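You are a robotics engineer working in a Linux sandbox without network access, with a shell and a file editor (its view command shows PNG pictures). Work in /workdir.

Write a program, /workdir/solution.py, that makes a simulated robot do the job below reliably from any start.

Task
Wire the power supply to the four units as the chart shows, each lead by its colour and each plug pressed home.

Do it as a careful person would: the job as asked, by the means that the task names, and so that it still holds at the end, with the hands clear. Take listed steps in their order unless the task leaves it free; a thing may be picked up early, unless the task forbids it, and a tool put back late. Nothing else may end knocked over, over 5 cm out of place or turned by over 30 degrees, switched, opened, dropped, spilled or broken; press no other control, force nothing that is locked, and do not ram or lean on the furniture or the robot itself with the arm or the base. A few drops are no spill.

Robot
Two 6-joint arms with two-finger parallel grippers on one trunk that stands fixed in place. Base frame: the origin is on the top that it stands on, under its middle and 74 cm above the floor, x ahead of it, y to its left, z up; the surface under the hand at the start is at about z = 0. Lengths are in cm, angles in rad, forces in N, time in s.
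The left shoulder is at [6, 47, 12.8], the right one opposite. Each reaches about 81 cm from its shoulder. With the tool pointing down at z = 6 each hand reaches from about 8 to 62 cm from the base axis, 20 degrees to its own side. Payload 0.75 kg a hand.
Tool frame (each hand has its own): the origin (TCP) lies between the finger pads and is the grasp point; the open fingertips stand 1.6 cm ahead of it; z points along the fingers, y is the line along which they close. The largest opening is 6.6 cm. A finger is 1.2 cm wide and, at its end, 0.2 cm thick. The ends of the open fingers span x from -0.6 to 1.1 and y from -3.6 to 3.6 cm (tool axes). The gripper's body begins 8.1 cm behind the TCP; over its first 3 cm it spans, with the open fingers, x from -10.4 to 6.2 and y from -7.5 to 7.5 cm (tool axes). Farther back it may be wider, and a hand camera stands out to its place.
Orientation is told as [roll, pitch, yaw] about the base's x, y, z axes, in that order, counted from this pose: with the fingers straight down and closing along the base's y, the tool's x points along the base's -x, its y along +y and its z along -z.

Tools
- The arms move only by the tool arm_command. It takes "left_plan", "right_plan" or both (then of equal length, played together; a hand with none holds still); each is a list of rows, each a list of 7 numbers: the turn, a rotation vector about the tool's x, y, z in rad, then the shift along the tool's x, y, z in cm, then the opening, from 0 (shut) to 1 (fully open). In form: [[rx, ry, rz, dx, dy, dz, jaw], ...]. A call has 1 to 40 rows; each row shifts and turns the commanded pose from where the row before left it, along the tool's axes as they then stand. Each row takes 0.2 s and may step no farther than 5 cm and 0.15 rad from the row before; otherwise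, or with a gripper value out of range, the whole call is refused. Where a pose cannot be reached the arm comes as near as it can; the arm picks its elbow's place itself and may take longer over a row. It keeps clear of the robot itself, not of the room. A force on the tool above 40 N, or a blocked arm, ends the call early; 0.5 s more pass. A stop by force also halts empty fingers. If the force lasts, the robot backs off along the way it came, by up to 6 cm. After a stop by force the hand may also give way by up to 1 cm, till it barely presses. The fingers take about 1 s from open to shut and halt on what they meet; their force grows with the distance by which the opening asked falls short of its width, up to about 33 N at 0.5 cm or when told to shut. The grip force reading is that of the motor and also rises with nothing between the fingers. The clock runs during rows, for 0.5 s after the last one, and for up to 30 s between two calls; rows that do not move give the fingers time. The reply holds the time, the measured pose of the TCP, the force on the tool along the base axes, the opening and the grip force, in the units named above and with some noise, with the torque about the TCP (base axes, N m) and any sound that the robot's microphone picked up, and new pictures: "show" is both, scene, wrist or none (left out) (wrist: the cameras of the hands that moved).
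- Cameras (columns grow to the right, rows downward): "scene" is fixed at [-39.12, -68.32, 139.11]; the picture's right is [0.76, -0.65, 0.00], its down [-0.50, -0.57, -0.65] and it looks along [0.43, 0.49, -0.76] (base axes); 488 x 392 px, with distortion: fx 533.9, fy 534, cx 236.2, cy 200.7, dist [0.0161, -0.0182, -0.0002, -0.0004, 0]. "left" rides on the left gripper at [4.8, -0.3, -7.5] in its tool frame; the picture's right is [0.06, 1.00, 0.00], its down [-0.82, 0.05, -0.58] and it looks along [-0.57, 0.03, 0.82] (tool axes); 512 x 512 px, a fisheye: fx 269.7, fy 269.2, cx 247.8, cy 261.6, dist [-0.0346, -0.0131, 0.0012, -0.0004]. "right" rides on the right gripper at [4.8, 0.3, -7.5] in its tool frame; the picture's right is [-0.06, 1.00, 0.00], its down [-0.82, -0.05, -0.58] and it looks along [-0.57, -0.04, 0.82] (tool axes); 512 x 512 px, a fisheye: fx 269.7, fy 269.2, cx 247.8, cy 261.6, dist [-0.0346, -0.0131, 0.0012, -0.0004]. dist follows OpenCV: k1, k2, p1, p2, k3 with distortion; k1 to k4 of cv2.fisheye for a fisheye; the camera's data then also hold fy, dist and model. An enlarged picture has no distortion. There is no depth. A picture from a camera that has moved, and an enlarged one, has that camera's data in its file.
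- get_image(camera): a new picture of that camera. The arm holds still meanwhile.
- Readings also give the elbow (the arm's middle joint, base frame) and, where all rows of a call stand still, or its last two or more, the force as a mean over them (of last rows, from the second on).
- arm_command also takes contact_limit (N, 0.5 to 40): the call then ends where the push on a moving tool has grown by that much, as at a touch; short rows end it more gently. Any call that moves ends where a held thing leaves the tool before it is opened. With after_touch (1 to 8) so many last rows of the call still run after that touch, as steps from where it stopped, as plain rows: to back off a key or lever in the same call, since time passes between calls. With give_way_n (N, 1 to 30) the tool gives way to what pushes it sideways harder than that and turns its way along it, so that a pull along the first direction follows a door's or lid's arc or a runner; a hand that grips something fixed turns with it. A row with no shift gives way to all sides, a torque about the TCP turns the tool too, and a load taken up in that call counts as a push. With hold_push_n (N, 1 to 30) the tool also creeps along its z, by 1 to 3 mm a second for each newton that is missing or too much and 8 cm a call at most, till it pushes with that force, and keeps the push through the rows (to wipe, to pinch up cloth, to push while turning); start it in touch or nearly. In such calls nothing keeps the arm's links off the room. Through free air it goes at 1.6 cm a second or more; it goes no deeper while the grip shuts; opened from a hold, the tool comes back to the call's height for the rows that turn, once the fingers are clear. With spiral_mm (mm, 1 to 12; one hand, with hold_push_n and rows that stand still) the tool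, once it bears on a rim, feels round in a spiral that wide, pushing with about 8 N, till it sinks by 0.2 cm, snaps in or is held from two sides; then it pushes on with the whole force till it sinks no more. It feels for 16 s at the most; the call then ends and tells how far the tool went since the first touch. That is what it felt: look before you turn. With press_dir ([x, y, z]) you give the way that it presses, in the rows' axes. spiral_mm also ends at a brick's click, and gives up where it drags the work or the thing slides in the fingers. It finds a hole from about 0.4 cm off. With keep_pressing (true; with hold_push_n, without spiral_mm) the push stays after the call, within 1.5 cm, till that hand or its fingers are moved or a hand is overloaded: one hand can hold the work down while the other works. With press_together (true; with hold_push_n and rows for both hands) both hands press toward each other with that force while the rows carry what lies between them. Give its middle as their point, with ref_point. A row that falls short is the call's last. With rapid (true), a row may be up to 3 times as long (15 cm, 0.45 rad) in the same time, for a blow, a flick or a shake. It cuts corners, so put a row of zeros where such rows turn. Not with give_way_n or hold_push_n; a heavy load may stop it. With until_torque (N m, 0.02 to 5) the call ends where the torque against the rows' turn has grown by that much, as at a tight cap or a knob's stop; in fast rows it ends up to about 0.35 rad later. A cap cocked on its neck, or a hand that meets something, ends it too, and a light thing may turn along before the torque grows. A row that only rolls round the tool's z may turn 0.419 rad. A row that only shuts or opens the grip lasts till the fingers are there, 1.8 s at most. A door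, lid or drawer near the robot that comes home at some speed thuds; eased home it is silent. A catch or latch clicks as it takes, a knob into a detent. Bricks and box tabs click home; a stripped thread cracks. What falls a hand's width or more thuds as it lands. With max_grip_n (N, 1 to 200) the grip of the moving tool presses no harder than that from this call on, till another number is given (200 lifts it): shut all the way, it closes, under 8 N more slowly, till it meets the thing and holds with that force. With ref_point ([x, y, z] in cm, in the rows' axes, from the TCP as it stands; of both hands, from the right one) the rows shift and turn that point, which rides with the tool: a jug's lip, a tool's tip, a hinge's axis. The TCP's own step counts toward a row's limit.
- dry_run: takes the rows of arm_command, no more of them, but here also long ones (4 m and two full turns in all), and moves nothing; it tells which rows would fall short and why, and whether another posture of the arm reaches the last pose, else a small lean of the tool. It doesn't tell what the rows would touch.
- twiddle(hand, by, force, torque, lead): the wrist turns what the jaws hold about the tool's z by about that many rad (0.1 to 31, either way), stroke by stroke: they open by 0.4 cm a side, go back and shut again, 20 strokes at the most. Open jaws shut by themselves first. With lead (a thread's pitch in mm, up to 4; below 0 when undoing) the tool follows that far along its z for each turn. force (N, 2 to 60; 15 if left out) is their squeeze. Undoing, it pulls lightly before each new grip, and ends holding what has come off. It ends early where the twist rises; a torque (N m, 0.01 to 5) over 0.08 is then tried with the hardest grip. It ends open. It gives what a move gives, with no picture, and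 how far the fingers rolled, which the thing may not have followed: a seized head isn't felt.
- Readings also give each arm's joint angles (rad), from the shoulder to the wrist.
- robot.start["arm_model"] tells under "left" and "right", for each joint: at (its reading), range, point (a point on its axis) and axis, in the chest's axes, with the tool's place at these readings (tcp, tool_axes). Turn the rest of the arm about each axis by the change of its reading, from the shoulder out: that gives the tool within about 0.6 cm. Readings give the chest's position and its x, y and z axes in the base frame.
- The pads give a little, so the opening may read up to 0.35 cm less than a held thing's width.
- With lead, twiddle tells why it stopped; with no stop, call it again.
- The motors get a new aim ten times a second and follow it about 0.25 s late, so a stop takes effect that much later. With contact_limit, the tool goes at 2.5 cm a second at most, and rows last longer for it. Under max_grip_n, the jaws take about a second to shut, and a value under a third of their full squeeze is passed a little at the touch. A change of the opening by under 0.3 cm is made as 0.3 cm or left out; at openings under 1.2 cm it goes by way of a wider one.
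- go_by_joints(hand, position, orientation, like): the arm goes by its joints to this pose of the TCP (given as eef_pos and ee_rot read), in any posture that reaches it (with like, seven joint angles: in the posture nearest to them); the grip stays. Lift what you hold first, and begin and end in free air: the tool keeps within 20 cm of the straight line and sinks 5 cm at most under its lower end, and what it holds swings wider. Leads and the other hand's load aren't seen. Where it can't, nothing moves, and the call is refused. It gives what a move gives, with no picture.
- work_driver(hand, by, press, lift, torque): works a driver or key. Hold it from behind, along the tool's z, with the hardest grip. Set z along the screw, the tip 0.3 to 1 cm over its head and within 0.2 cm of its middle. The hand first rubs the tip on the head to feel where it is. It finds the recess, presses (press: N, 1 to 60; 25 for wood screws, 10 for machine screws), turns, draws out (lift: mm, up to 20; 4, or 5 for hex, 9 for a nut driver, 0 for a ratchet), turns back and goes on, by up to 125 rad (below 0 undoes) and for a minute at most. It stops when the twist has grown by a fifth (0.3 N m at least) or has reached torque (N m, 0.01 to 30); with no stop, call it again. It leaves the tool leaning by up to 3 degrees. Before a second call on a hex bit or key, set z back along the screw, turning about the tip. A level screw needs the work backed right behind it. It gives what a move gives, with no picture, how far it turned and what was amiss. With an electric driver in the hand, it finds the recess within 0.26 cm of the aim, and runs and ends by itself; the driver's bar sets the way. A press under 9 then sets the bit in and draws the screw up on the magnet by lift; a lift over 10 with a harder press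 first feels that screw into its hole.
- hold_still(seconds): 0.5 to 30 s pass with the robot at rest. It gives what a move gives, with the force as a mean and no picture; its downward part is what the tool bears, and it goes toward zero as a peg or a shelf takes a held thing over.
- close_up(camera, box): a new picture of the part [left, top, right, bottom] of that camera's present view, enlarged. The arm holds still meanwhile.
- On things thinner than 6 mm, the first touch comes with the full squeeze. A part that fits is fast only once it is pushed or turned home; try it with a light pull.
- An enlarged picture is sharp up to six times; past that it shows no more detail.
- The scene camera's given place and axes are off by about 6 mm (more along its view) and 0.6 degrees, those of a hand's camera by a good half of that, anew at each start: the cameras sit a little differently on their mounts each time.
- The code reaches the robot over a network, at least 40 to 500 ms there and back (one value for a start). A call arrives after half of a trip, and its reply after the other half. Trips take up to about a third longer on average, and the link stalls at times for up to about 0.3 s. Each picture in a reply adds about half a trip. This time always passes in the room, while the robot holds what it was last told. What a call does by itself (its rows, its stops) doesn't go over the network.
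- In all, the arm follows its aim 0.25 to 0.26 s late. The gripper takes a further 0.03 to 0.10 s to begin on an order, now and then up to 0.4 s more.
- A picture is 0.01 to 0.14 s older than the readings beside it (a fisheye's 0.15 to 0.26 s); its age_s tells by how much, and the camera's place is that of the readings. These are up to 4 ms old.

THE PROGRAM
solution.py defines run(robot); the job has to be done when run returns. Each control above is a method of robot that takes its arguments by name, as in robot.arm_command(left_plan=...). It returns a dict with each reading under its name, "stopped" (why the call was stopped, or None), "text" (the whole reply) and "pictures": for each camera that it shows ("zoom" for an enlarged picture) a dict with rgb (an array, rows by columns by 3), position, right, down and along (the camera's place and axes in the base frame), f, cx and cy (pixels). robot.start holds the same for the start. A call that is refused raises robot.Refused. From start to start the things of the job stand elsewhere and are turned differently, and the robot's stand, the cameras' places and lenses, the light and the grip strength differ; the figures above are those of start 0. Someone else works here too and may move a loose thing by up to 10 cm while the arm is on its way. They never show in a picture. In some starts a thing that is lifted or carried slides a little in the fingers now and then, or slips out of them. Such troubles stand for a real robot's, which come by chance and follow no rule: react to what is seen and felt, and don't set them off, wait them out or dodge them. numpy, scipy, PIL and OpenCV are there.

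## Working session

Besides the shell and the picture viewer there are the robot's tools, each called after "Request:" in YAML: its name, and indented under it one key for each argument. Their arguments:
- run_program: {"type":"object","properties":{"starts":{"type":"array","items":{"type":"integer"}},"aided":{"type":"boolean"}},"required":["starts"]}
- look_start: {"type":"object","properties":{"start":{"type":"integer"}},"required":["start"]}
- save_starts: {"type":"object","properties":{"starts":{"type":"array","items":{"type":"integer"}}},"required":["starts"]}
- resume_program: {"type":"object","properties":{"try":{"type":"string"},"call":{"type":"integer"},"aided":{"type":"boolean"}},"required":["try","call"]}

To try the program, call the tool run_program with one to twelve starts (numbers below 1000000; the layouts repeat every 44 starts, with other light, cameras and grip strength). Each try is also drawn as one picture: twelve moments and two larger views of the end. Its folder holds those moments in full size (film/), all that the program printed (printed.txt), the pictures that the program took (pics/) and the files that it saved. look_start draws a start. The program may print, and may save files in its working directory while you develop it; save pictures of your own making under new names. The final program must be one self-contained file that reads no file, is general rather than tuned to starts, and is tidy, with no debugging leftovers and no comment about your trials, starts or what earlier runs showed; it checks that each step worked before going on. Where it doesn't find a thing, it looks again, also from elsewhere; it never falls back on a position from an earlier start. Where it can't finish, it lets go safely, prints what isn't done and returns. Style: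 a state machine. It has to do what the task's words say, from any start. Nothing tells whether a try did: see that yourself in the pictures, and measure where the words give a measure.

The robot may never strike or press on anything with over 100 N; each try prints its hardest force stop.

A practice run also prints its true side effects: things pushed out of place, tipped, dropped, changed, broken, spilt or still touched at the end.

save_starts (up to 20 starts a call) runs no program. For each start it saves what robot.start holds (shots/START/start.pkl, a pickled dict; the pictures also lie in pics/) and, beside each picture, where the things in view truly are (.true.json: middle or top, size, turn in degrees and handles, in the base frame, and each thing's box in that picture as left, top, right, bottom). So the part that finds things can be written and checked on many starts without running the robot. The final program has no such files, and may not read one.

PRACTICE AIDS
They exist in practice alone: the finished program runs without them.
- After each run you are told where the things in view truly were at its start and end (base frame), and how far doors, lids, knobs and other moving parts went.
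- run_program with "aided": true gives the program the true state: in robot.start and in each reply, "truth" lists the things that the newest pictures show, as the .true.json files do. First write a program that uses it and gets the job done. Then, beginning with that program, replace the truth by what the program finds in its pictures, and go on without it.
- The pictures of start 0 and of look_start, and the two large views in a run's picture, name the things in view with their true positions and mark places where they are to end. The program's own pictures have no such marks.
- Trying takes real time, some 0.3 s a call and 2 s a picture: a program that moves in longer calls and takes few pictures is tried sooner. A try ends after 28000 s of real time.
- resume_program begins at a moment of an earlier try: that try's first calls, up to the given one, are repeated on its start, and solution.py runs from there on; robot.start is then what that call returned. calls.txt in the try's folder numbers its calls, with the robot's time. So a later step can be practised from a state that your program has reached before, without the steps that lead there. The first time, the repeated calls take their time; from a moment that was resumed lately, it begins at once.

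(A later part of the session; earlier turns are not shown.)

```bash
cd /workdir && cat src/60_room.py src/65_planner.py
```

```text
# ---------------------------------------------------------------- what the hand must keep clear of

# Balls that fill the hand: x, y, z in tool axes and radius. A finger's y counts from its pad.
FINGER_BALLS = np.array([(x, y, z, r) for xs, y, z, r in (
    ((-0.3, 0.45), 0.05, 1.3, 0.3), ((-0.45, 0.6), 0.2, 0.45, 0.45), ((-0.7, 0.7), 0.35, -0.6, 0.65),
    ((-1.0, 0.9), 0.65, -2.0, 0.9), ((-1.4, 1.2), 1.3, -3.9, 1.25), ((-0.7, 0.6), 1.6, -6.0, 1.4)) for x in xs])
HAND_BALLS = np.array([(x, y, -8.25, 1.35) for x in (-2.2, 1.4) for y in np.linspace(-6.3, 6.3, 7)]
                      + [(x, y, z, 1.9) for x, z in ((-9.0, -11.3), (-7.0, -12.6), (-9.2, -13.0)) for y in (-0.8, 0.8)]
                      + [(4.9, 0, -8.0, 1.45), (3.3, 0, -9.2, 1.1), (-4.5, 0, -11.0, 1.6)]
                      + [(0, 0, -11.5, 3.3), (0, 0, -15.5, 3.3), (0, 0, -20.0, 4.0)])
BULK_BALLS = np.array([(0, y, z, r) for ys, z, r in (((-2.5, 2.5), -1.0, 2.0), ((-3.5, 3.5), -5.0, 3.0),
                                                     ((-5.0, 0.0, 5.0), -8.5, 3.2)) for y in ys]
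                      + [(4.5, 0, -8.0, 2.0), (-7.5, 0, -12.0, 3.8), (0, 0, -13.5, 4.0), (0, 0, -20.0, 4.5)])
FOREARM_RADIUS = 4.0

# This far to the right of the base's middle the bench holds things of other jobs, up to this height.
WORKPLACE_END, CLUTTER = 42.0, 10.0


def hand_balls(opening, held=None):
    balls = [(FINGER_BALLS + [0, opening / 2, 0, 0]) * [1, side, 1, 1] for side in (1, -1)] + [HAND_BALLS]
    if held is not None:
        balls.append(np.c_[held.at(np.array([-1.8, -0.7, 0.7, 2.0])), [0.4, 0.65, 0.65, 0.3]])
    return np.vstack(balls)


def arm_bulk(kinematics, pose):
    """A few large balls round the hand and the forearm, as the other arm has to mind them."""
    _, elbow, wrist, _ = kinematics.solve(pose.R, pose.p)
    return np.vstack([np.c_[pose(BULK_BALLS[:, :3]), BULK_BALLS[:, 3]],
                      np.c_[np.linspace(wrist, elbow, 6), np.full(6, FOREARM_RADIUS)]]) + [0, 0, 0, 1.5]


def beyond(excess):
    """Distance to a solid, from how far a point lies beyond each of its faces."""
    return norm(np.maximum(excess, 0), axis=-1) + np.minimum(excess.max(axis=-1), 0)


class Room:
    """The machine base, the chart, the robot's own stands and the leads, as far as they are known."""

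    def __init__(self, calibration):
        self.calibration, self.chart = calibration, None
        self.seated, self.other_arm = {}, np.zeros((0, 4))
        self.loose = {colour: [] for colour in HUES}
        self.stands = [(0.0, 0.0, 5.7, 10.5), (-1.0, 0.0, 3.2, 40.0)]
        for kinematics in calibration.kinematics.values():
            self.stands += [(*kinematics.shoulder[:2], 11.0, 1.2), (*kinematics.shoulder[:2], 7.5, 17.0)]

    def supposing(self, colour, loose, number=None):
        """The room as it would be with that lead's loose plugs elsewhere, and one more in the socket number."""
        room = copy.copy(self)
        room.loose = {**self.loose, colour: loose}
        room.seated = self.seated if number is None else {**self.seated, number: colour}
        return room

    def socket(self, number):
        return self.calibration.base()(SOCKETS[number])

    def home(self, number):
        """A plug as it sits when it is pressed home in that socket."""
        return Plug(self.socket(number) + (PIN_TIP - HOME_DEPTH) * UP, -UP)

    def plugs(self, colour):
        return [self.home(number) for number, own in self.seated.items() if own == colour] + self.loose[colour]

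    def cords(self, colours=HUES):
        pairs = [self.plugs(colour) for colour in colours]
        return [cord_between(*pair) for pair in pairs if len(pair) == 2]

    def hooking_foot(self, colour):
        """The foot of the base that the cord of this loose lead may run round, under the plate; None if there is none."""
        if len(self.loose[colour]) == 2:
            run = cord_between(*self.loose[colour])
            for foot in self.calibration.base()(FEET):
                inside = cv2.pointPolygonTest(run[:, None, :2].astype(np.float32), foot[:2].tolist(), True)
                if inside > -1.3 and norm(run[[0, -1]] - foot, axis=1).sum() < CORD_LENGTH - 1 and run[:, 2].min() < 2:
                    return foot
        return None

    def on_bench(self, points):
        """Whether the points lie well inside the bench's edges, which pass behind and beside the left arm's stand."""
        x, y, _ = self.calibration.kinematics["left"].shoulder
        return (points[..., 0] > x - 2) & (points[..., 1] < y + 2)

    def to_base(self, points):
        local = self.calibration.base().local(points)[..., None, :]
        return beyond(np.maximum(BLOCKS[:, 0] - local, local - BLOCKS[:, 1])).min(axis=-1)

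    def to_chart(self, points):
        """Until the chart has been seen, all the space behind the base is kept free for it."""
        chart = self.chart or self.calibration.base() @ Pose(p=[0, BLOCKS[1, 1, 1] - CHART_FRONT, 0])
        x, y, z = np.moveaxis(chart.local(points), -1, 0)
        face = np.maximum(z * np.cos(CHART_LEAN) - (y - CHART_FRONT) * np.sin(CHART_LEAN), z - CHART_HEIGHT)
        return beyond(np.stack([np.abs(x) - CHART_HALF_WIDTH * (1 if self.chart else 2), face], axis=-1))

    def to_cords(self, points, colours=HUES):
        return cdist(points, np.concatenate(self.cords(colours) + [np.full((1, 3), 1e3)])).min(axis=1)

    def distance(self, points, but=None):
        """From the points to the nearest hard thing other than the table and the plug at the place but."""
        points = np.asarray(points, float)
        nearest = np.minimum(self.to_base(points), self.to_chart(points))
        along = self.calibration.base().local(points)[..., 0]
        nearest = np.minimum(nearest, beyond(np.stack([WORKPLACE_END - along, points[..., 2] - CLUTTER], axis=-1)))
        for x, y, radius, height in self.stands:
            excess = np.stack([norm(points[..., :2] - [x, y], axis=-1) - radius, points[..., 2] - height], axis=-1)
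            nearest = np.minimum(nearest, beyond(excess))
        for ball in self.other_arm:
            nearest = np.minimum(nearest, norm(points - ball[:3], axis=-1) - ball[3])
        for plug in itertools.chain(*map(self.plugs, HUES)):
            if but is None or norm(plug.centre - but) > 1.1:
                along = np.clip((points - plug.centre) @ plug.axis, -1.7, 1.3)
                nearest = np.minimum(nearest, norm(points - plug.at(along), axis=-1) - BODY_RADIUS)
        return nearest


# ---------------------------------------------------------------- planning for one arm

# A grasp's angle lies between the fingers and the plug's pin, which then points to the camera's side.
SEATING_ANGLES = rad([28, 36, 44, 52, 58, 64])
CARRYING_ANGLES = rad([40, 52, 70, 90, 105, -70, -90, -105])
FINGERTIP, PINCH_OPENING, FULL_OPENING, APPROACH = 1.6, 2.6, 6.6, 7.0
RELIEF_GRIP, HIGH_HOVER, TETHER = -1.93, 7.5, 20.0
Grasp = namedtuple("Grasp", "cost pose angle")


def stacked(poses):
    return np.array([pose.R for pose in poses]), np.array([pose.p for pose in poses])


def grasp_pose(plug, closing, angle):
    """The tool round the plug, closing about along the given line, as deep as what it rests on lets it go."""
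    y = unit(closing - (closing @ plug.axis) * plug.axis)
    if abs(plug.axis[2]) < 0.6 and abs(y[2]) < 0.2:
        flat = unit(np.cross(UP, plug.axis))
        y = flat * np.sign(flat @ y)
    z = np.cos(angle) * plug.axis + np.sin(angle) * np.cross(plug.axis, y)
    R = np.column_stack([np.cross(y, z), y, z])
    middle = plug.at(-0.15)
    lowest = middle[2] - plug.floor + min(-0.6 * R[2, 0], 0.8 * R[2, 0]) - abs(y[2]) * PINCH_OPENING / 2
    depth = np.clip((lowest + 0.1) / max(-z[2], 0.1), 0.0, 0.55)
    return Pose(R, middle - (FINGERTIP - depth) * z)


def lying_grasp(angle):
    """The grasp of a plug that lies on the table at the origin, pointing along x, and that plug as it is held."""
    plug = Plug(BODY_RADIUS * UP, [1, 0, 0])
    pose = grasp_pose(plug, np.array([0, -np.sign(angle), 0]), angle)
    return pose, plug.moved(pose.inverse())


def held_by_relief(angle):
    """The plug in the tool's frame with the fingertips round its strain relief, where they bear on its shoulder."""
    axis = np.array([np.sin(angle), 0.0, np.cos(angle)])
    return Plug(np.array([0.45, 0.0, 1.3]) - RELIEF_GRIP * axis, axis)


def seating_pose(held, plug, turned):
    """The tool's pose, near the axes turned, that puts the held plug (tool frame) where plug is."""
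    R = turn_onto(turned @ held.axis, plug.axis) @ turned
    return Pose(R, plug.centre - R @ held.centre)


def cord_side(R):
    """The level direction in which the cord leaves a hand that holds a plug with its pin to the camera's side."""
    return unit(np.cross(R[..., 1], UP))


def winding_cost(angle):
    """A cord that is drawn this far round from the cord's side wraps the fingers and hides the pin."""
    return np.clip((np.abs(angle) - rad(60)) / rad(40), 0, 4) ** 2


def carrying_cost(anchor, start, start_side, end, end_side):
    """The cost of the winding that a cord tied at anchor gets on the direct way from start to end."""
    swing = wrapped(heading_of(anchor - end) - heading_of(anchor - start))
    wound = wrapped(heading_of(anchor - start) - heading_of(start_side)) + swing \
        - wrapped(heading_of(end_side) - heading_of(start_side))
    return winding_cost(wound) + 0.3 * winding_cost(swing)


class Planner:
    """Rates tool poses and ways between them for one arm; the lower a cost the better, inf is impossible."""

    def __init__(self, room, kinematics):
        self.room, self.kinematics = room, kinematics

    def strain(self, R, p):
        q, _, _, spare = self.kinematics.solve(R, p)
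        to_limit = np.minimum(q - self.kinematics.low, self.kinematics.high - q).min(axis=-1)
        slack = np.stack([(spare - 1.2) / 6, (to_limit - 0.08) / 0.3, (q[..., 4] - 0.2) / 0.4])
        return np.where(slack.min(axis=0) > 0, np.sum(np.clip(1 - slack, 0, 1) ** 2, axis=0), np.inf)

    def _balls(self, R, p, opening, held):
        balls = hand_balls(opening, held)
        _, elbow, wrist, _ = self.kinematics.solve(R, p)
        forearm = wrist[:, None] + np.array([0.2, 0.4, 0.6, 0.8])[:, None] * (elbow - wrist)[:, None]
        centres = np.concatenate([p[:, None] + np.einsum("nij,bj->nbi", R, balls[:, :3]), forearm], axis=1)
        return centres, np.r_[balls[:, 3], [FOREARM_RADIUS] * 4]

    def clearance(self, R, p, opening, held=None, but=None):
        """How far the hand stays from hard things; the fingers' ends alone may reach the table or the base's top."""
        centres, radii = self._balls(R, p, opening, held)
        centres[..., 2] += np.where(radii < 1.0, np.where(centres[..., 2] > TOP - 0.3, 0.7, 0.0), 0.0)
        above = centres[..., 2] + np.where(radii < 1.0, 1.0, 0.0)
        return (np.minimum(self.room.distance(centres, but), above) - radii).min(axis=1)

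    def brushing(self, R, p, opening, cords):
        """Roughly how many cm of the cords the hand would push aside."""
        raised = np.concatenate([cord[cord[:, 2] > 1.5] for cord in cords] + [np.zeros((0, 3))])
        if not len(raised):
            return np.zeros(len(p))
        centres, radii = self._balls(R, p, opening, None)
        gaps = (cdist(centres.reshape(-1, 3), raised).reshape(len(p), -1, len(raised)) - radii[:, None]).min(axis=1)
        return np.clip(1 - gaps / 2, 0, 1.5).sum(axis=1)

    def cost(self, R, p, opening=PINCH_OPENING, cords=(), but=None, room=0.25):
        total = self.strain(R, p)
        able = np.isfinite(total)
        if able.any():
            spare = self.clearance(R[able], p[able], opening, but=but) - room
            total[able] += np.where(spare > 0, 1 / (0.3 + np.clip(spare, 0, 3)), np.inf) \
                + 0.15 * self.brushing(R[able], p[able], opening, cords)
        return total

    def _with_access(self, R, p, shifts, cords, but):
        """The cost of poses that the hand also has to reach from the shifted ones."""
        costs = self.cost(R, p, cords=cords, but=but)
        for shift in shifts:
            able = np.isfinite(costs)
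            if able.any():
                costs[able] += 0.3 * self.cost(R[able], (p + shift)[able], cords=cords, but=but)
        return costs

    def grasp_costs(self, R, p, but=None):
        return self._with_access(R, p, (-APPROACH * R[..., 2], 5 * UP), self.room.cords(), but)

    def lying_costs(self, places, headings, angle):
        """The cost of that grasp for plugs lying at the places."""
        pose, spins = lying_grasp(angle)[0], turns_about(UP, headings)
        return self.grasp_costs(spins @ pose.R, places + spins @ pose.p)

    def grasps(self, plug, angles):
        """The best grasp of the plug at each of the angles that has one."""
        flat, other = across(plug.axis)
        closings = [np.cos(a) * flat + np.sin(a) * other for a in np.arange(24) * np.pi / 12]
        found = []
        for angle in angles:
            poses = [grasp_pose(plug, closing, angle) for closing in closings]
            R, p = stacked(poses)
            depth = FINGERTIP - np.sum((plug.centre - p) * R[..., 2], axis=1)
            lowest = p[:, 2] + FINGERTIP * R[:, 2, 2] - np.abs(R[:, 2, 1]) * PINCH_OPENING / 2
            usable = (lowest > plug.floor - 0.2) & (depth > -0.1) & (R[:, 2, 2] < -0.35)
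            costs = np.where(usable, self.grasp_costs(R, p, plug.centre) + 2 * np.abs(R[:, 2, 1]), np.inf)
            if np.isfinite(costs.min()):
                found.append(Grasp(costs.min(), poses[costs.argmin()], angle))
        return found

    def seatings(self, number, held, partner=None):
        """Costs, axes and places of the tool, all round the socket, with the held plug pressed home."""
        home = self.room.home(number)
        R = turns_about(UP, np.arange(36) * np.pi / 18) @ turn_onto(held.axis, -UP)
        p = home.centre - R @ held.centre
        cords = self.room.cords() + ([] if partner is None else [cord_between(home, self.room.home(partner))])
        return self._with_access(R, p, (HIGH_HOVER * UP, -APPROACH * R[..., 2]), cords, home.centre), R, p

    def _leg(self, start, end, style):
        """Tool poses from start to end: straight, by the joints, or straight but turned as by the joints."""
        q0, q1 = (self.kinematics.solve(pose.R, pose.p)[0] for pose in (start, end))
        offset = start.offset_to(end)
        count = int(max(norm(offset[:3]) / 3, norm(offset[3:]) / 0.13,
                        0 if style == "straight" else np.abs(q1 - q0).max() / 0.13)) + 1
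        shares = np.arange(1, count + 1) / count
        if style == "straight":
            return [start.nudged(offset * share) for share in shares]
        swung = [self.kinematics.forward(q0 + (q1 - q0) * share)[0] for share in shares[:-1]] + [end]
        if style == "joints":
            return swung
        return [Pose(pose.R, start.p + offset[:3] * share) for pose, share in zip(swung, shares)]

    def _raised(self, R, p, height):
        """The pose lifted to that height, and drawn in toward the shoulder where the arm is too short for that."""
        if height <= p[2]:
            return Pose(R, p)
        p = np.array([p[0], p[1], height])
        lacking = max(0.0, 2.5 - self.kinematics.solve(R, p)[3])
        return Pose(R, p + 1.5 * lacking * unit((self.kinematics.shoulder - p) * [1, 1, 0]))

    def _ways(self, start, goal, heights):
        """Ways that rise to one of the heights, cross and come down; the hand may turn while it rises."""
        clear = start.shifted(4 * UP)
        for height, style in itertools.product(heights, ("straight", "turned", "joints")):
            first, last = self._raised(start.R, start.p, height), self._raised(goal.R, goal.p, height)
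            ending = self._leg(last, goal, "straight")
            yield self._leg(start, first, "straight") + self._leg(first, last, style) + ending
            if height > clear.p[2] + 4:
                for R in (goal.R, turn_onto(start.R[:, 2], -UP) @ start.R):
                    first = self._raised(R, start.p, height)
                    yield self._leg(start, clear, "straight") + self._leg(clear, first, style) \
                        + self._leg(first, last, style) + ending

    def route(self, start, goal, opening, held=None, anchor=None, heights=(0, 13, 18, 24, 30, 36)):
        """The best free way from start to goal, with the held plug's cord tied at anchor; None if there is none."""
        ends = self.clearance(*stacked([start, goal]), opening, held)
        cords, best, least = self.room.cords(), None, np.inf
        for poses in self._ways(start, goal, heights):
            R, p = stacked([start] + poses)
            q, _, _, spare = self.kinematics.solve(R, p)
            if (spare[1:].min() < 0.8 or q[1:, 4].min() < 0.12 or np.abs(np.diff(q, axis=0)).max() > 0.45
                    or np.any(q[1:] < self.kinematics.low + 0.05) or np.any(q[1:] > self.kinematics.high - 0.05)):
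                continue
            needed = np.minimum(1.2, np.minimum(ends[0] + 0.1 * norm(p - start.p, axis=1),
                                                ends[1] + 0.1 * norm(p - goal.p, axis=1)) - 0.4)
            gaps = self.clearance(R, p, opening, held)
            if np.any(gaps < needed):
                continue
            cost = 0.1 * len(poses) + 0.06 * np.sum(np.clip(4 - gaps, 0, 4) ** 2) \
                + 0.25 * self.brushing(R, p, opening, cords).sum()
            if anchor is not None:
                stretch = norm(p + R @ held.at(RELIEF_END) - anchor, axis=1)
                if stretch.max() > max(TETHER + 3, stretch[0] + 0.5):
                    continue
                cost += np.clip(stretch - TETHER + 1, 0, None).sum()
                wound = wrapped(heading_of(anchor - p) - heading_of(held.axis[0] * cord_side(R)))
                cost += winding_cost(np.unwrap(wound)).max()
            if cost < least:
                best, least = poses, cost
        return best

    def viewpoints(self, start, target, distance, mount, taken=(), pitches=(42, 20, 0, -20)):
        """Costs and tool poses that show target from that far, unlike the sight lines taken; the handiest first."""
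        sight = np.array([-np.sin(rad(18)), 0.0, np.cos(rad(18))])
        R = np.array([tool_axes(yaw, pitch) for yaw in np.arange(12) * np.pi / 6 for pitch in rad(pitches)])
        eyes = target - distance * R @ sight
        p = eyes - R @ mount.p
        now = self.kinematics.solve(start.R, start.p)[0]
        costs = self.cost(R, p, FULL_OPENING, self.room.cords() * 4, room=2.0) \
            + 0.4 * np.abs(self.kinematics.solve(R, p)[0] - now).max(axis=1) + 0.02 * norm(p - start.p, axis=1) \
            + 3 * np.array([behind_blocks(self.room.calibration.base(), eye, target) for eye in eyes])
        for line in taken:
            costs += 6 * np.clip(1 - angle_between(target - eyes, line) / rad(35), 0, 1)
        return [(costs[k], Pose(R[k], p[k])) for k in np.argsort(costs) if np.isfinite(costs[k])]
```

```bash
cd /workdir && cat src/67_tactics.py src/70_arm.py src/75_cell.py
```

```text
# ---------------------------------------------------------------- planning for a lead

# A plug that is held this high and leans makes its cord fall to the lower side; the twin hangs free, this far aside.
HANG_HEIGHT, HANG_ASIDE, HANG_LEANS = 31.0, 7.0, rad([55, 30])
RELAY_COST, FOOT_LIFT, UNIT_OPENING, UNIT_GRIP_DEPTH = 7.0, 1.8, 6.2, 1.2
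Plan = namedtuple("Plan", "cost side plug grasp socket spot lift", defaults=(None, None, None))
Delivery = namedtuple("Delivery", "cost seat touchdown twin", defaults=(None, None))
Lift = namedtuple("Lift", "cost side grip tilt")


def awkwardness(angle):
    """Grasps near this angle give the hand's camera the best view of pin and socket."""
    return ((angle - rad(48)) / rad(16)) ** 2


def hanging_length(lean):
    """From the middle of a plug that leans so far from upright down to the tip of its hanging twin."""
    return CORD_LENGTH + 2 * PIN_TIP + RELIEF_END * np.cos(lean) - 6 * (1 - np.sin(lean / 2))


class Tactics:
    """Decides which arm takes which plug of a lead, and whether to a socket or first to a handier spot."""

    def __init__(self, room, colour, sockets, foot=None):
        self.room, self.colour, self.sockets, self.foot = room, colour, sockets, foot
        self.open = [number for number in sockets if number not in room.seated]
        self.kinematics = room.calibration.kinematics
        self.cleared, self.spots, self.landings = room.supposing(colour, []), {}, {}

    def _partner(self, number):
        return sum(self.sockets) - number

    def _twin(self, plug):
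        return next((other for other in self.room.plugs(self.colour) if other is not plug), None)

    def _crowding(self, places):
        """The cost of letting a plug lie at each of the places."""
        free = self.cleared.distance(places + BODY_RADIUS * UP)
        cost = 4 * np.clip(1 - (free - 3) / 5, 0, 1) ** 2 + 3 * np.clip(1 - self.cleared.to_cords(places) / 5, 0, 1)
        return np.where((free > 3) & self.room.on_bench(places), cost, np.inf)

    def _seatings(self, planner, number, held):
        partner = self._partner(number)
        return planner.seatings(number, held, partner if partner in planner.room.seated else None)

    def _readiness(self, room, places, headings, numbers):
        """The cost of getting a plug that lies so into one of the sockets, straight away or by way of a relay."""
        best = np.full(len(places), 20.0)
        for planner in (Planner(room, kinematics) for kinematics in self.kinematics.values()):
            for angle in SEATING_ANGLES[2:]:
                grasping = planner.lying_costs(places, headings, angle) + awkwardness(angle)
                for number in numbers:
                    costs, R, p = self._seatings(planner, number, lying_grasp(angle)[1])
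                    if self._partner(number) in room.seated:
                        costs = costs + carrying_cost(room.socket(self._partner(number)), places[:, None],
                                                      -level(headings)[:, None], p, cord_side(R))
                    best = np.minimum(best, grasping + costs.min(axis=-1))
            for angle in rad([90, -90]):
                best = np.minimum(best, planner.lying_costs(places, headings, angle) + RELAY_COST)
        return best

    # ------------------------------------------------------------ straight to a socket

    def _landings(self, number):
        """The best places and headings for the twin while the first plug goes into that socket, and their costs.

        They keep the cord stretched, as a slack loop topples and drags the twin along."""
        bearings, reach = np.tile(np.arange(24) * np.pi / 12, 2), np.repeat([16.5, 19.0], 24)
        places = self.room.socket(number) * [1, 1, 0] + reach[:, None] * level(bearings)
        costs = self._crowding(places) + 0.4 * (reach.max() - reach)
        free = np.isfinite(costs)
        skews = rad([-40, -20, 0, 20, 40])
        ready = self._readiness(self.room.supposing(self.colour, [], number), np.repeat(places[free], 5, axis=0),
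                                (bearings[free, None] + skews).ravel(), [self._partner(number)])
        costs[free] += 0.6 * ready.reshape(-1, 5).mean(axis=1)
        best = np.argsort(costs)[:12]
        return places[best], bearings[best], costs[best]

    def _touchdowns(self, planner, held, places, bearings):
        """For each landing, the cost, axes and place of the best tool pose at which the twin meets the table there."""
        skews, leans = (grid.ravel() for grid in np.meshgrid(rad([-70, -35, 0, 35, 70]), HANG_LEANS))
        angle = np.arctan2(held.axis[0], held.axis[2])
        yaws = (bearings[:, None] + skews).ravel()
        R = np.array([tool_axes(yaw, lean - angle) for yaw, lean in zip(yaws, itertools.cycle(leans))])
        p = ((places + PIN_TIP * level(bearings))[:, None] + hanging_length(leans)[:, None] * UP).reshape(-1, 3) \
            - HANG_ASIDE * level(yaws) - R @ held.centre
        costs = 0.3 * sum(planner.cost(R, at, room=2.0) for at in (p, p * [1, 1, 0] + HANG_HEIGHT * UP))
        costs = costs.reshape(len(places), -1) + 0.6 * skews ** 2 + 0.6 * (leans.max() - leans)
        best = costs.argmin(axis=1) + len(skews) * np.arange(len(places))
        return costs.min(axis=1), R[best], p[best]

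    def delivery(self, side, tool, held, number):
        """The best tool pose for seating the held plug and, if its twin hangs from it, for letting that down."""
        planner = Planner(self.cleared, self.kinematics[side])
        costs, R, p = self._seatings(planner, number, held)
        if len(self.open) == 1:
            costs += carrying_cost(self.room.socket(self._partner(number)), tool.p, cord_side(tool.R), p, cord_side(R))
        if len(self.open) == 1 or np.isinf(costs.min()):
            return Delivery(costs.min(), Pose(R[costs.argmin()], p[costs.argmin()]))
        if number not in self.landings:
            self.landings[number] = self._landings(number)
        places, bearings, landing_costs = self.landings[number]
        hanging_costs, hanging_R, hanging_p = self._touchdowns(planner, held, places, bearings)
        swings = planner.kinematics.solve(R, p)[0][:, None] - planner.kinematics.solve(hanging_R, hanging_p)[0]
        total = costs[:, None] + landing_costs + hanging_costs + 0.1 * np.abs(swings).max(axis=2) ** 3 \
            + winding_cost(wrapped(bearings - heading_of(cord_side(R))[:, None]))
        k, j = np.unravel_index(np.argmin(total), total.shape)
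        return Delivery(total[k, j], Pose(R[k], p[k]), Pose(hanging_R[j], hanging_p[j]),
                        Plug(places[j] + BODY_RADIUS * UP, level(bearings[j])))

    def _grasps(self, plugs, angles):
        for side, plug in itertools.product(SIDES, plugs):
            for grasp in Planner(self.room, self.kinematics[side]).grasps(plug, angles):
                yield side, plug, grasp

    def direct_plans(self):
        plans, grasps = [], list(self._grasps(self.room.loose[self.colour], SEATING_ANGLES))
        for (side, plug, grasp), number in itertools.product(grasps, self.open):
            delivery = self.delivery(side, grasp.pose, plug.moved(grasp.pose.inverse()), number)
            plans.append(Plan(grasp.cost + awkwardness(grasp.angle) + delivery.cost, side, plug, grasp, number))
        return [plan for plan in plans if np.isfinite(plan.cost)]

    # ------------------------------------------------------------ to another spot on the table

    def _spots(self, plug):
        """Places and headings within the cord's easy reach, and the cost of laying the plug down so.

        A cord that runs round a foot is drawn out till it is too short for that."""
        twin = self._twin(plug) or plug
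        reaches = [12.0, 15.0, 18.0, 20.0] if self.foot is None else [18.0, 21.0, 24.0]
        grid = np.meshgrid(np.arange(24) * np.pi / 12, reaches, rad([-75, -50, -25, 0, 25, 50, 75]))
        bearings, reach, skews = (values.ravel() for values in grid)
        places, headings = twin.at(RELIEF_END) * [1, 1, 0] + reach[:, None] * level(bearings), bearings + skews
        costs = self._crowding(places) + 0.04 * norm(places - plug.centre, axis=1) + 0.5 * np.abs(skews) \
            + 0.3 * angle_between(level(headings), plug.axis) + 0.15 * np.abs(reach - 18)
        if self.foot is not None:
            detour = norm(twin.at(RELIEF_END) - self.foot) \
                + norm(places + RELIEF_END * level(headings) - self.foot, axis=1) - CORD_LENGTH
            costs += np.where(detour > -2, 1.5 * np.clip(2 - detour, 0, None), np.inf)
        best = np.argsort(costs)[:min(300, np.isfinite(costs).sum())]
        places, headings, costs = places[best], headings[best], costs[best]
        return places, headings, costs + (self.foot is None) * self._readiness(self.cleared, places, headings, self.open)

    def resting_place(self, side, plug, angle, overhang=0.0):
        """The cost of the best spot for a plug that is grasped at that angle, so far behind it, and the plug there."""
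        if plug not in self.spots:
            self.spots[plug] = self._spots(plug)
        places, headings, costs = self.spots[plug]
        planner = Planner(self.cleared, self.kinematics[side])
        costs = costs + planner.lying_costs(places - overhang * level(headings), headings, angle)
        if not np.isfinite(costs).any():
            return np.inf, None
        k = np.argmin(costs)
        return costs[k], Plug(places[k] + BODY_RADIUS * UP, level(headings[k]))

    def relay_plans(self):
        plans = []
        for side, plug, grasp in self._grasps(self.room.loose[self.colour], CARRYING_ANGLES):
            cost, spot = self.resting_place(side, plug, grasp.angle)
            plans += [] if spot is None else [Plan(grasp.cost + cost, side, plug, grasp, spot=spot)]
        return plans

    def tugging_plans(self, plug, run, sure):
        """Plans for moving the plug by its cord, which runs so from it; sure tells which of these points are."""
        plans = []
        for k in filter(sure.__getitem__, range(1, 10)):
            piece = Plug(run[k], run[k - 1] - run[k + 1])
            for side, _, grasp in self._grasps([piece], CARRYING_ANGLES[1:]):
                cost, spot = self.resting_place(side, plug, grasp.angle, k - RELIEF_END)
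                straightened = Plug(piece.at(k - RELIEF_END), piece.axis)
                plans += [] if spot is None else [Plan(grasp.cost + cost + 0.4 * k, side, straightened, grasp, spot=spot)]
        return plans

    # ------------------------------------------------------------ out from behind a foot

    def _lifts(self):
        """Holds on a unit that tilt the foot off the table: a front foot about the rear ones, a rear foot sideways."""
        base = self.room.calibration.base()
        x, y, _ = base.local(self.foot)
        column = np.sign(x) * COLUMNS[-1]
        place, hinge = ([-column, -7.9], [x, -y, 0]) if y < 0 else ([column, -2.1], [-x, y, 0])
        lever = np.array([x, y, 0]) - hinge
        R = turn(np.cross(lever, UP) * FOOT_LIFT / (lever @ lever))
        tilt = Pose(R, hinge - R @ hinge)
        for side, yaw, pitch in itertools.product(SIDES, rad([90, -90]), rad([-40, -20, 0, 20, 40])):
            R = tool_axes(yaw, pitch)
            grip = Pose(R, np.r_[place, TOP - UNIT_GRIP_DEPTH / 2] - (FINGERTIP - UNIT_GRIP_DEPTH / 2) * R[:, 2])
            poses = stacked([(base @ grip).shifted(height * UP) for height in (2.5, APPROACH)])
            cost = Planner(self.room, self.kinematics[side]).cost(*poses, UNIT_OPENING, self.room.cords()).sum()
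            if np.isfinite(cost):
                yield Lift(cost + 2 * pitch ** 2, side, grip, tilt)

    def freeing_plans(self):
        """Plans in which one hand tilts the base while the other draws the lead out."""
        plans, lifts = [], sorted(self._lifts(), key=lambda lift: lift.cost)
        for lift in itertools.chain(*([lift for lift in lifts if lift.side == side][:2] for side in SIDES)):
            room = self.room.supposing(self.colour, self.room.loose[self.colour])
            room.other_arm = arm_bulk(self.kinematics[lift.side], self.room.calibration.base() @ lift.grip)
            plans += [plan._replace(cost=plan.cost + lift.cost, lift=lift)
                      for plan in Tactics(room, self.colour, self.sockets, self.foot).relay_plans()
                      if plan.side != lift.side]
        return plans


# ---------------------------------------------------------------- moving an arm

class Setback(Exception):
    """A step did not come off as planned."""


def reading_of(reply, side):
    R = Rotation.from_euler("xyz", reply[side + "_ee_rot"]).as_matrix() @ FINGERS_DOWN
    return Pose(R, reply[side + "_eef_pos"])


def row_between(start, end, jaw):
    step = start.inverse() @ end
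    return [float(value) for value in (*rotvec_of(step.R), *step.p, jaw)]


class Arm:
    """Moves one arm to true poses. aim is the commanded pose, which the soft joints trail."""

    def __init__(self, cell, side):
        self.cell, self.side = cell, side
        self.kinematics = cell.calibration.kinematics[side]
        self.planner = Planner(cell.room, self.kinematics)
        self.aim, self.aim_is_sure = self.reading(), True
        self.jaw = min(1.0, self.opening() / FULL_OPENING)
        self.held = None

    def reading(self):
        return reading_of(self.cell.reply, self.side)

    def joints(self):
        return np.array(self.cell.reply[self.side + "_joint angles"])[JOINTS]

    def opening(self):
        return self.cell.reply[self.side + "_opening"]

    def push(self):
        """The upward force on the tool, friction included."""
        return self.cell.reply[self.side + "_contact_force"][2]

    def tool(self):
        return self.cell.calibration.tool(self.side, self.reading(), self.joints())

    def plug(self):
        return self.held.moved(self.tool())

    def grasp_angle(self):
        return np.arctan2(self.held.axis[0], self.held.axis[2])

    def _aim_for(self, pose):
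        q = self.kinematics.solve(pose.R, pose.p)[0] - self.cell.calibration.offsets(self.side)
        return self.kinematics.forward(q)[0]

    def _command(self, rows, **options):
        self.cell.reply = self.cell.robot.arm_command(**{self.side + "_plan": rows}, **options)
        self.jaw = rows[-1][6]
        if self.cell.reply["stopped"] or "out of reach" in self.cell.reply["text"]:
            self.aim, self.aim_is_sure = self.reading(), False
            raise Setback(f"the {self.side} arm was stopped")

    def _follow(self, aims, opening=None, stride=4.0, rest=0):
        """Commands the aims in turn, in rows of at most stride that ease in and out."""
        jaw = self.jaw if opening is None else opening / FULL_OPENING
        aims = [self.aim] + aims
        offsets = np.array([a.offset_to(b) for a, b in zip(aims, aims[1:])])
        lengths = np.maximum(norm(offsets[:, :3], axis=1) / stride, norm(offsets[:, 3:], axis=1) / 0.14) + 1e-6
        marks = np.r_[0, np.cumsum(lengths)]
        pace = np.ones(int(marks[-1]) + 1) if marks[-1] < 2 else np.r_[0.5, np.ones(int(marks[-1])), 0.5]
        steps = [self.aim]
        for mark in np.cumsum(pace) / pace.sum() * marks[-1]:
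            k = min(np.searchsorted(marks, mark) - 1, len(lengths) - 1)
            steps.append(aims[k].nudged(offsets[k] * (mark - marks[k]) / lengths[k]))
        steps += [steps[-1]] * rest
        for first in range(0, len(steps) - 1, 40):
            part = steps[first:first + 41]
            self.aim = part[-1]
            self._command([row_between(a, b, jaw) for a, b in zip(part, part[1:])])

    def nudge(self, shift, spin=(0, 0, 0), opening=None, stride=1.0):
        """Shifts and turns the commanded pose (base axes)."""
        self._follow([self.aim.nudged(np.r_[shift, spin])], opening, stride)

    def steer(self, pose, gain=1.0, stride=1.5):
        """Moves the commanded pose by what the tool still lacks of pose."""
        offset = gain * self.tool().offset_to(pose)
        self.nudge(offset[:3], offset[3:], stride=stride)

    def glide(self, pose, opening=None, stride=3.0, rest=0):
        """Goes straight to pose, without regard to the room."""
        self._follow([self._aim_for(pose)], opening, stride, rest)

    def travel(self, pose, opening=None, stride=4.0, rest=0, **limits):
        """Goes to pose by a free way."""
        self._regain_aim()
        width = self.opening() if opening is None else max(opening, self.opening())
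        way = self.planner.route(self.tool(), pose, width, self.held, **limits)
        if way is None:
            raise Setback(f"the {self.side} arm has no free way")
        self._follow([self._aim_for(step) for step in way], opening, stride, rest)
        if norm(self.tool().p - pose.p) > 4:
            raise Setback(f"the {self.side} arm fell short")

    def grip(self, opening):
        self._command([[0.0] * 6 + [opening / FULL_OPENING]])

    def holds_plug(self):
        return self.jaw == 0 and 0.95 < self.opening() < 1.35

    def reckoning(self, view):
        """Takes places as the view shows them to where the arm's own readings put them."""
        return self.tool() @ self.cell.calibration.mount(self.side) @ view.pose.inverse()

    def relax(self):
        """Takes the commanded pose back to where the tool is, so that it no longer presses."""
        if not self.aim_is_sure:
            try:
                self._command([[0.0] * 3 + (-0.15 * UP @ self.tool().R).tolist() + [self.jaw]] * 4, contact_limit=0.5)
            except Setback:
                return
        self._follow([self.reading()], stride=0.5)

    def lean(self, more, offset):
        """Presses down by so many newtons more while the commanded pose also moves by offset."""
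        step = offset + self.kinematics.give(self.joints(), -more * UP)
        self.nudge(step[:3], step[3:], stride=0.5)

    def bear_down(self, over, force, lowest):
        """Presses down with that force, kept plumb over that pose, unless the tool sinks to the height lowest."""
        for _ in range(5):
            lacking = force - self.push()
            if self.tool().p[2] < lowest or lacking < 2.0:
                return
            self.lean(min(lacking, 6.5), 0.8 * self.tool().offset_to(over) * [1, 1, 0, 1, 1, 1])

    def _regain_aim(self):
        """Names the commanded pose outright where a stop has reset it or the wrist has flipped over."""
        read = self.reading()
        q = self.kinematics.solve(read.R, read.p)[0]
        if self.aim_is_sure and np.abs(q - self.joints()).max() < 0.5:
            return
        try:
            self.cell.reply = self.cell.robot.go_by_joints(
                hand=self.side, position=read.p.tolist(), like=np.insert(q, 2, 0.0).tolist(),
                orientation=Rotation.from_matrix(read.R @ FINGERS_DOWN).as_euler("xyz").tolist())
            self.aim, self.aim_is_sure = read, True
        except self.cell.robot.Refused:
            pass


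# ---------------------------------------------------------------- the robot and what it sees

class Cell:
    """The two arms, their cameras, the running calibration and the room."""

    def __init__(self, robot):
        self.robot, self.reply = robot, robot.start
        start = robot.start
        chest = Pose(Rotation.from_matrix(np.array(start["chest axes"]).T).as_matrix(), start["chest position"])
        kinematics = {side: Kinematics(start["arm_model"][side], chest) for side in SIDES}
        mounts = {side: reading_of(start, side).inverse() @ View(start["pictures"][side]).pose for side in SIDES}
        self.calibration = Calibration(kinematics, mounts)
        self.room = Room(self.calibration)
        self.arms = {side: Arm(self, side) for side in SIDES}
        self.finder = BaseFinder()

    def _hand_view(self, arm, picture, light=None):
        mount = self.calibration.mount(arm.side)
        view = View(picture, mount, arm.opening(), light)
        view.pose = arm.tool() @ mount
        return view

    def first_picture(self, arm):
        return self._hand_view(arm, self.robot.start["pictures"][arm.side])

    def picture(self, arm):
        return self._hand_view(arm, self.robot.get_image(camera=arm.side)["pictures"][arm.side])

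    def look(self, arm):
        """A new picture from the arm's camera, placed by the base where that shows in it."""
        view = self.picture(arm)
        view.marks = self._sight_base(arm, view)
        if not view.marks and self._marks_due(view) >= 12 and self._seek_base(view, 13.0, 30):
            view.marks = self._sight_base(arm, view)
        return view

    def _marks_due(self, view):
        marks = self.calibration.base()(np.c_[self.finder.marks[:, :2], np.full(len(self.finder.marks), TOP)])
        distance = norm(marks - view.pose.p, axis=1)
        return np.sum(view.shows(marks) & (distance < 36) & (view.pose.p[2] - TOP > 0.3 * distance))

    def _sight_base(self, arm, view):
        """Corrects the calibration and the view's pose by the base's print; returns how many marks agree."""
        calibration, read, q = self.calibration, arm.reading(), arm.joints()
        expected, _, cov = calibration.expect(arm.side, read, q)
        spread = 2 * np.sqrt(np.diag(cov)) + np.r_[[0.2] * 3, rad([0.5] * 3)]
        unsure = spread[3:].max() > rad(2.5)
        camera, marks, cov = self.finder.locate(view, expected, spread, reach=4.0 if unsure else 1.5,
                                                yaws=rad([-6, -3, 0, 3, 6] if unsure else [0]),
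                                                tilts=rad([-3, 0, 3] if unsure else [0]))
        if len(marks) < (7 if unsure else 4):
            return 0
        if not calibration.observe(arm.side, read, q, camera, cov):
            if len(marks) < 8:
                return 0
            calibration.place_base(calibration.base(), 1.5)
            if not calibration.observe(arm.side, read, q, camera, cov):
                return 0
        view.pose = calibration.base() @ camera
        return len(marks)

    def find_base(self, arm, view):
        """Searches the whole bench ahead of the robot for the base, whose units face the robot."""
        self.calibration.place_base(Pose(turn(UP * rad(-90)), [32.0, 5.0, 0.0]), 25.0)
        return self._seek_base(view, 25.0, 24) and self._sight_base(arm, view) > 0

    def _seek_base(self, view, reach, swing):
        """Searches the view for the base within reach and swing (degrees) of where it was thought to be."""
        prior = self.calibration.base().inverse() @ view.pose
        camera, marks, _ = self.finder.locate(view, prior, np.r_[[2.0] * 3, rad([4] * 3)], reach, enough=12,
                                              yaws=rad(np.arange(-swing, swing + 1, 3)), tilts=rad([-3, 0, 3]))
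        if len(marks) < 10:
            return False
        base = view.pose @ camera.inverse()
        self.calibration.place_base(Pose(base.R, base(UP * TOP)), 3.0)
        return True

    def close_up(self, arm, view, point, radius):
        """An enlarged picture of what lies within radius of point; the arm has not moved since view."""
        half = np.clip(view.focal[0] * radius / norm(point - view.pose.p), 42, 110)
        middle = np.clip(view.pixels(point), half, view.size - 1 - half)
        box = [int(value) for value in (*(middle - half), *(middle + half))]
        zoom = self._hand_view(arm, self.robot.close_up(camera=arm.side, box=box)["pictures"]["zoom"], view.light)
        zoom.pose, zoom.marks = view.pose, view.marks
        return zoom

    def viewpoints(self, arm, target, distance, **options):
        return arm.planner.viewpoints(arm.tool(), target, distance, self.calibration.mount(arm.side), **options)

    def visit(self, arm, viewpoints):
        """Looks from the cheapest of the viewpoints that the arm has a free way to; None if there is none."""
        for _, pose in sorted(viewpoints, key=lambda pair: pair[0])[:4]:
            if arm.planner.route(arm.tool(), pose, FULL_OPENING) is not None:
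                arm.travel(pose, FULL_OPENING)
                return self.look(arm)
        return None

    def look_round(self, arm, target, distance, count=2):
        """Views of target along different lines of sight."""
        views = []
        for _ in range(count):
            view = self.visit(arm, self.viewpoints(arm, target, distance, taken=[target - v.pose.p for v in views]))
            if view is not None:
                views.append(view)
        return views
```

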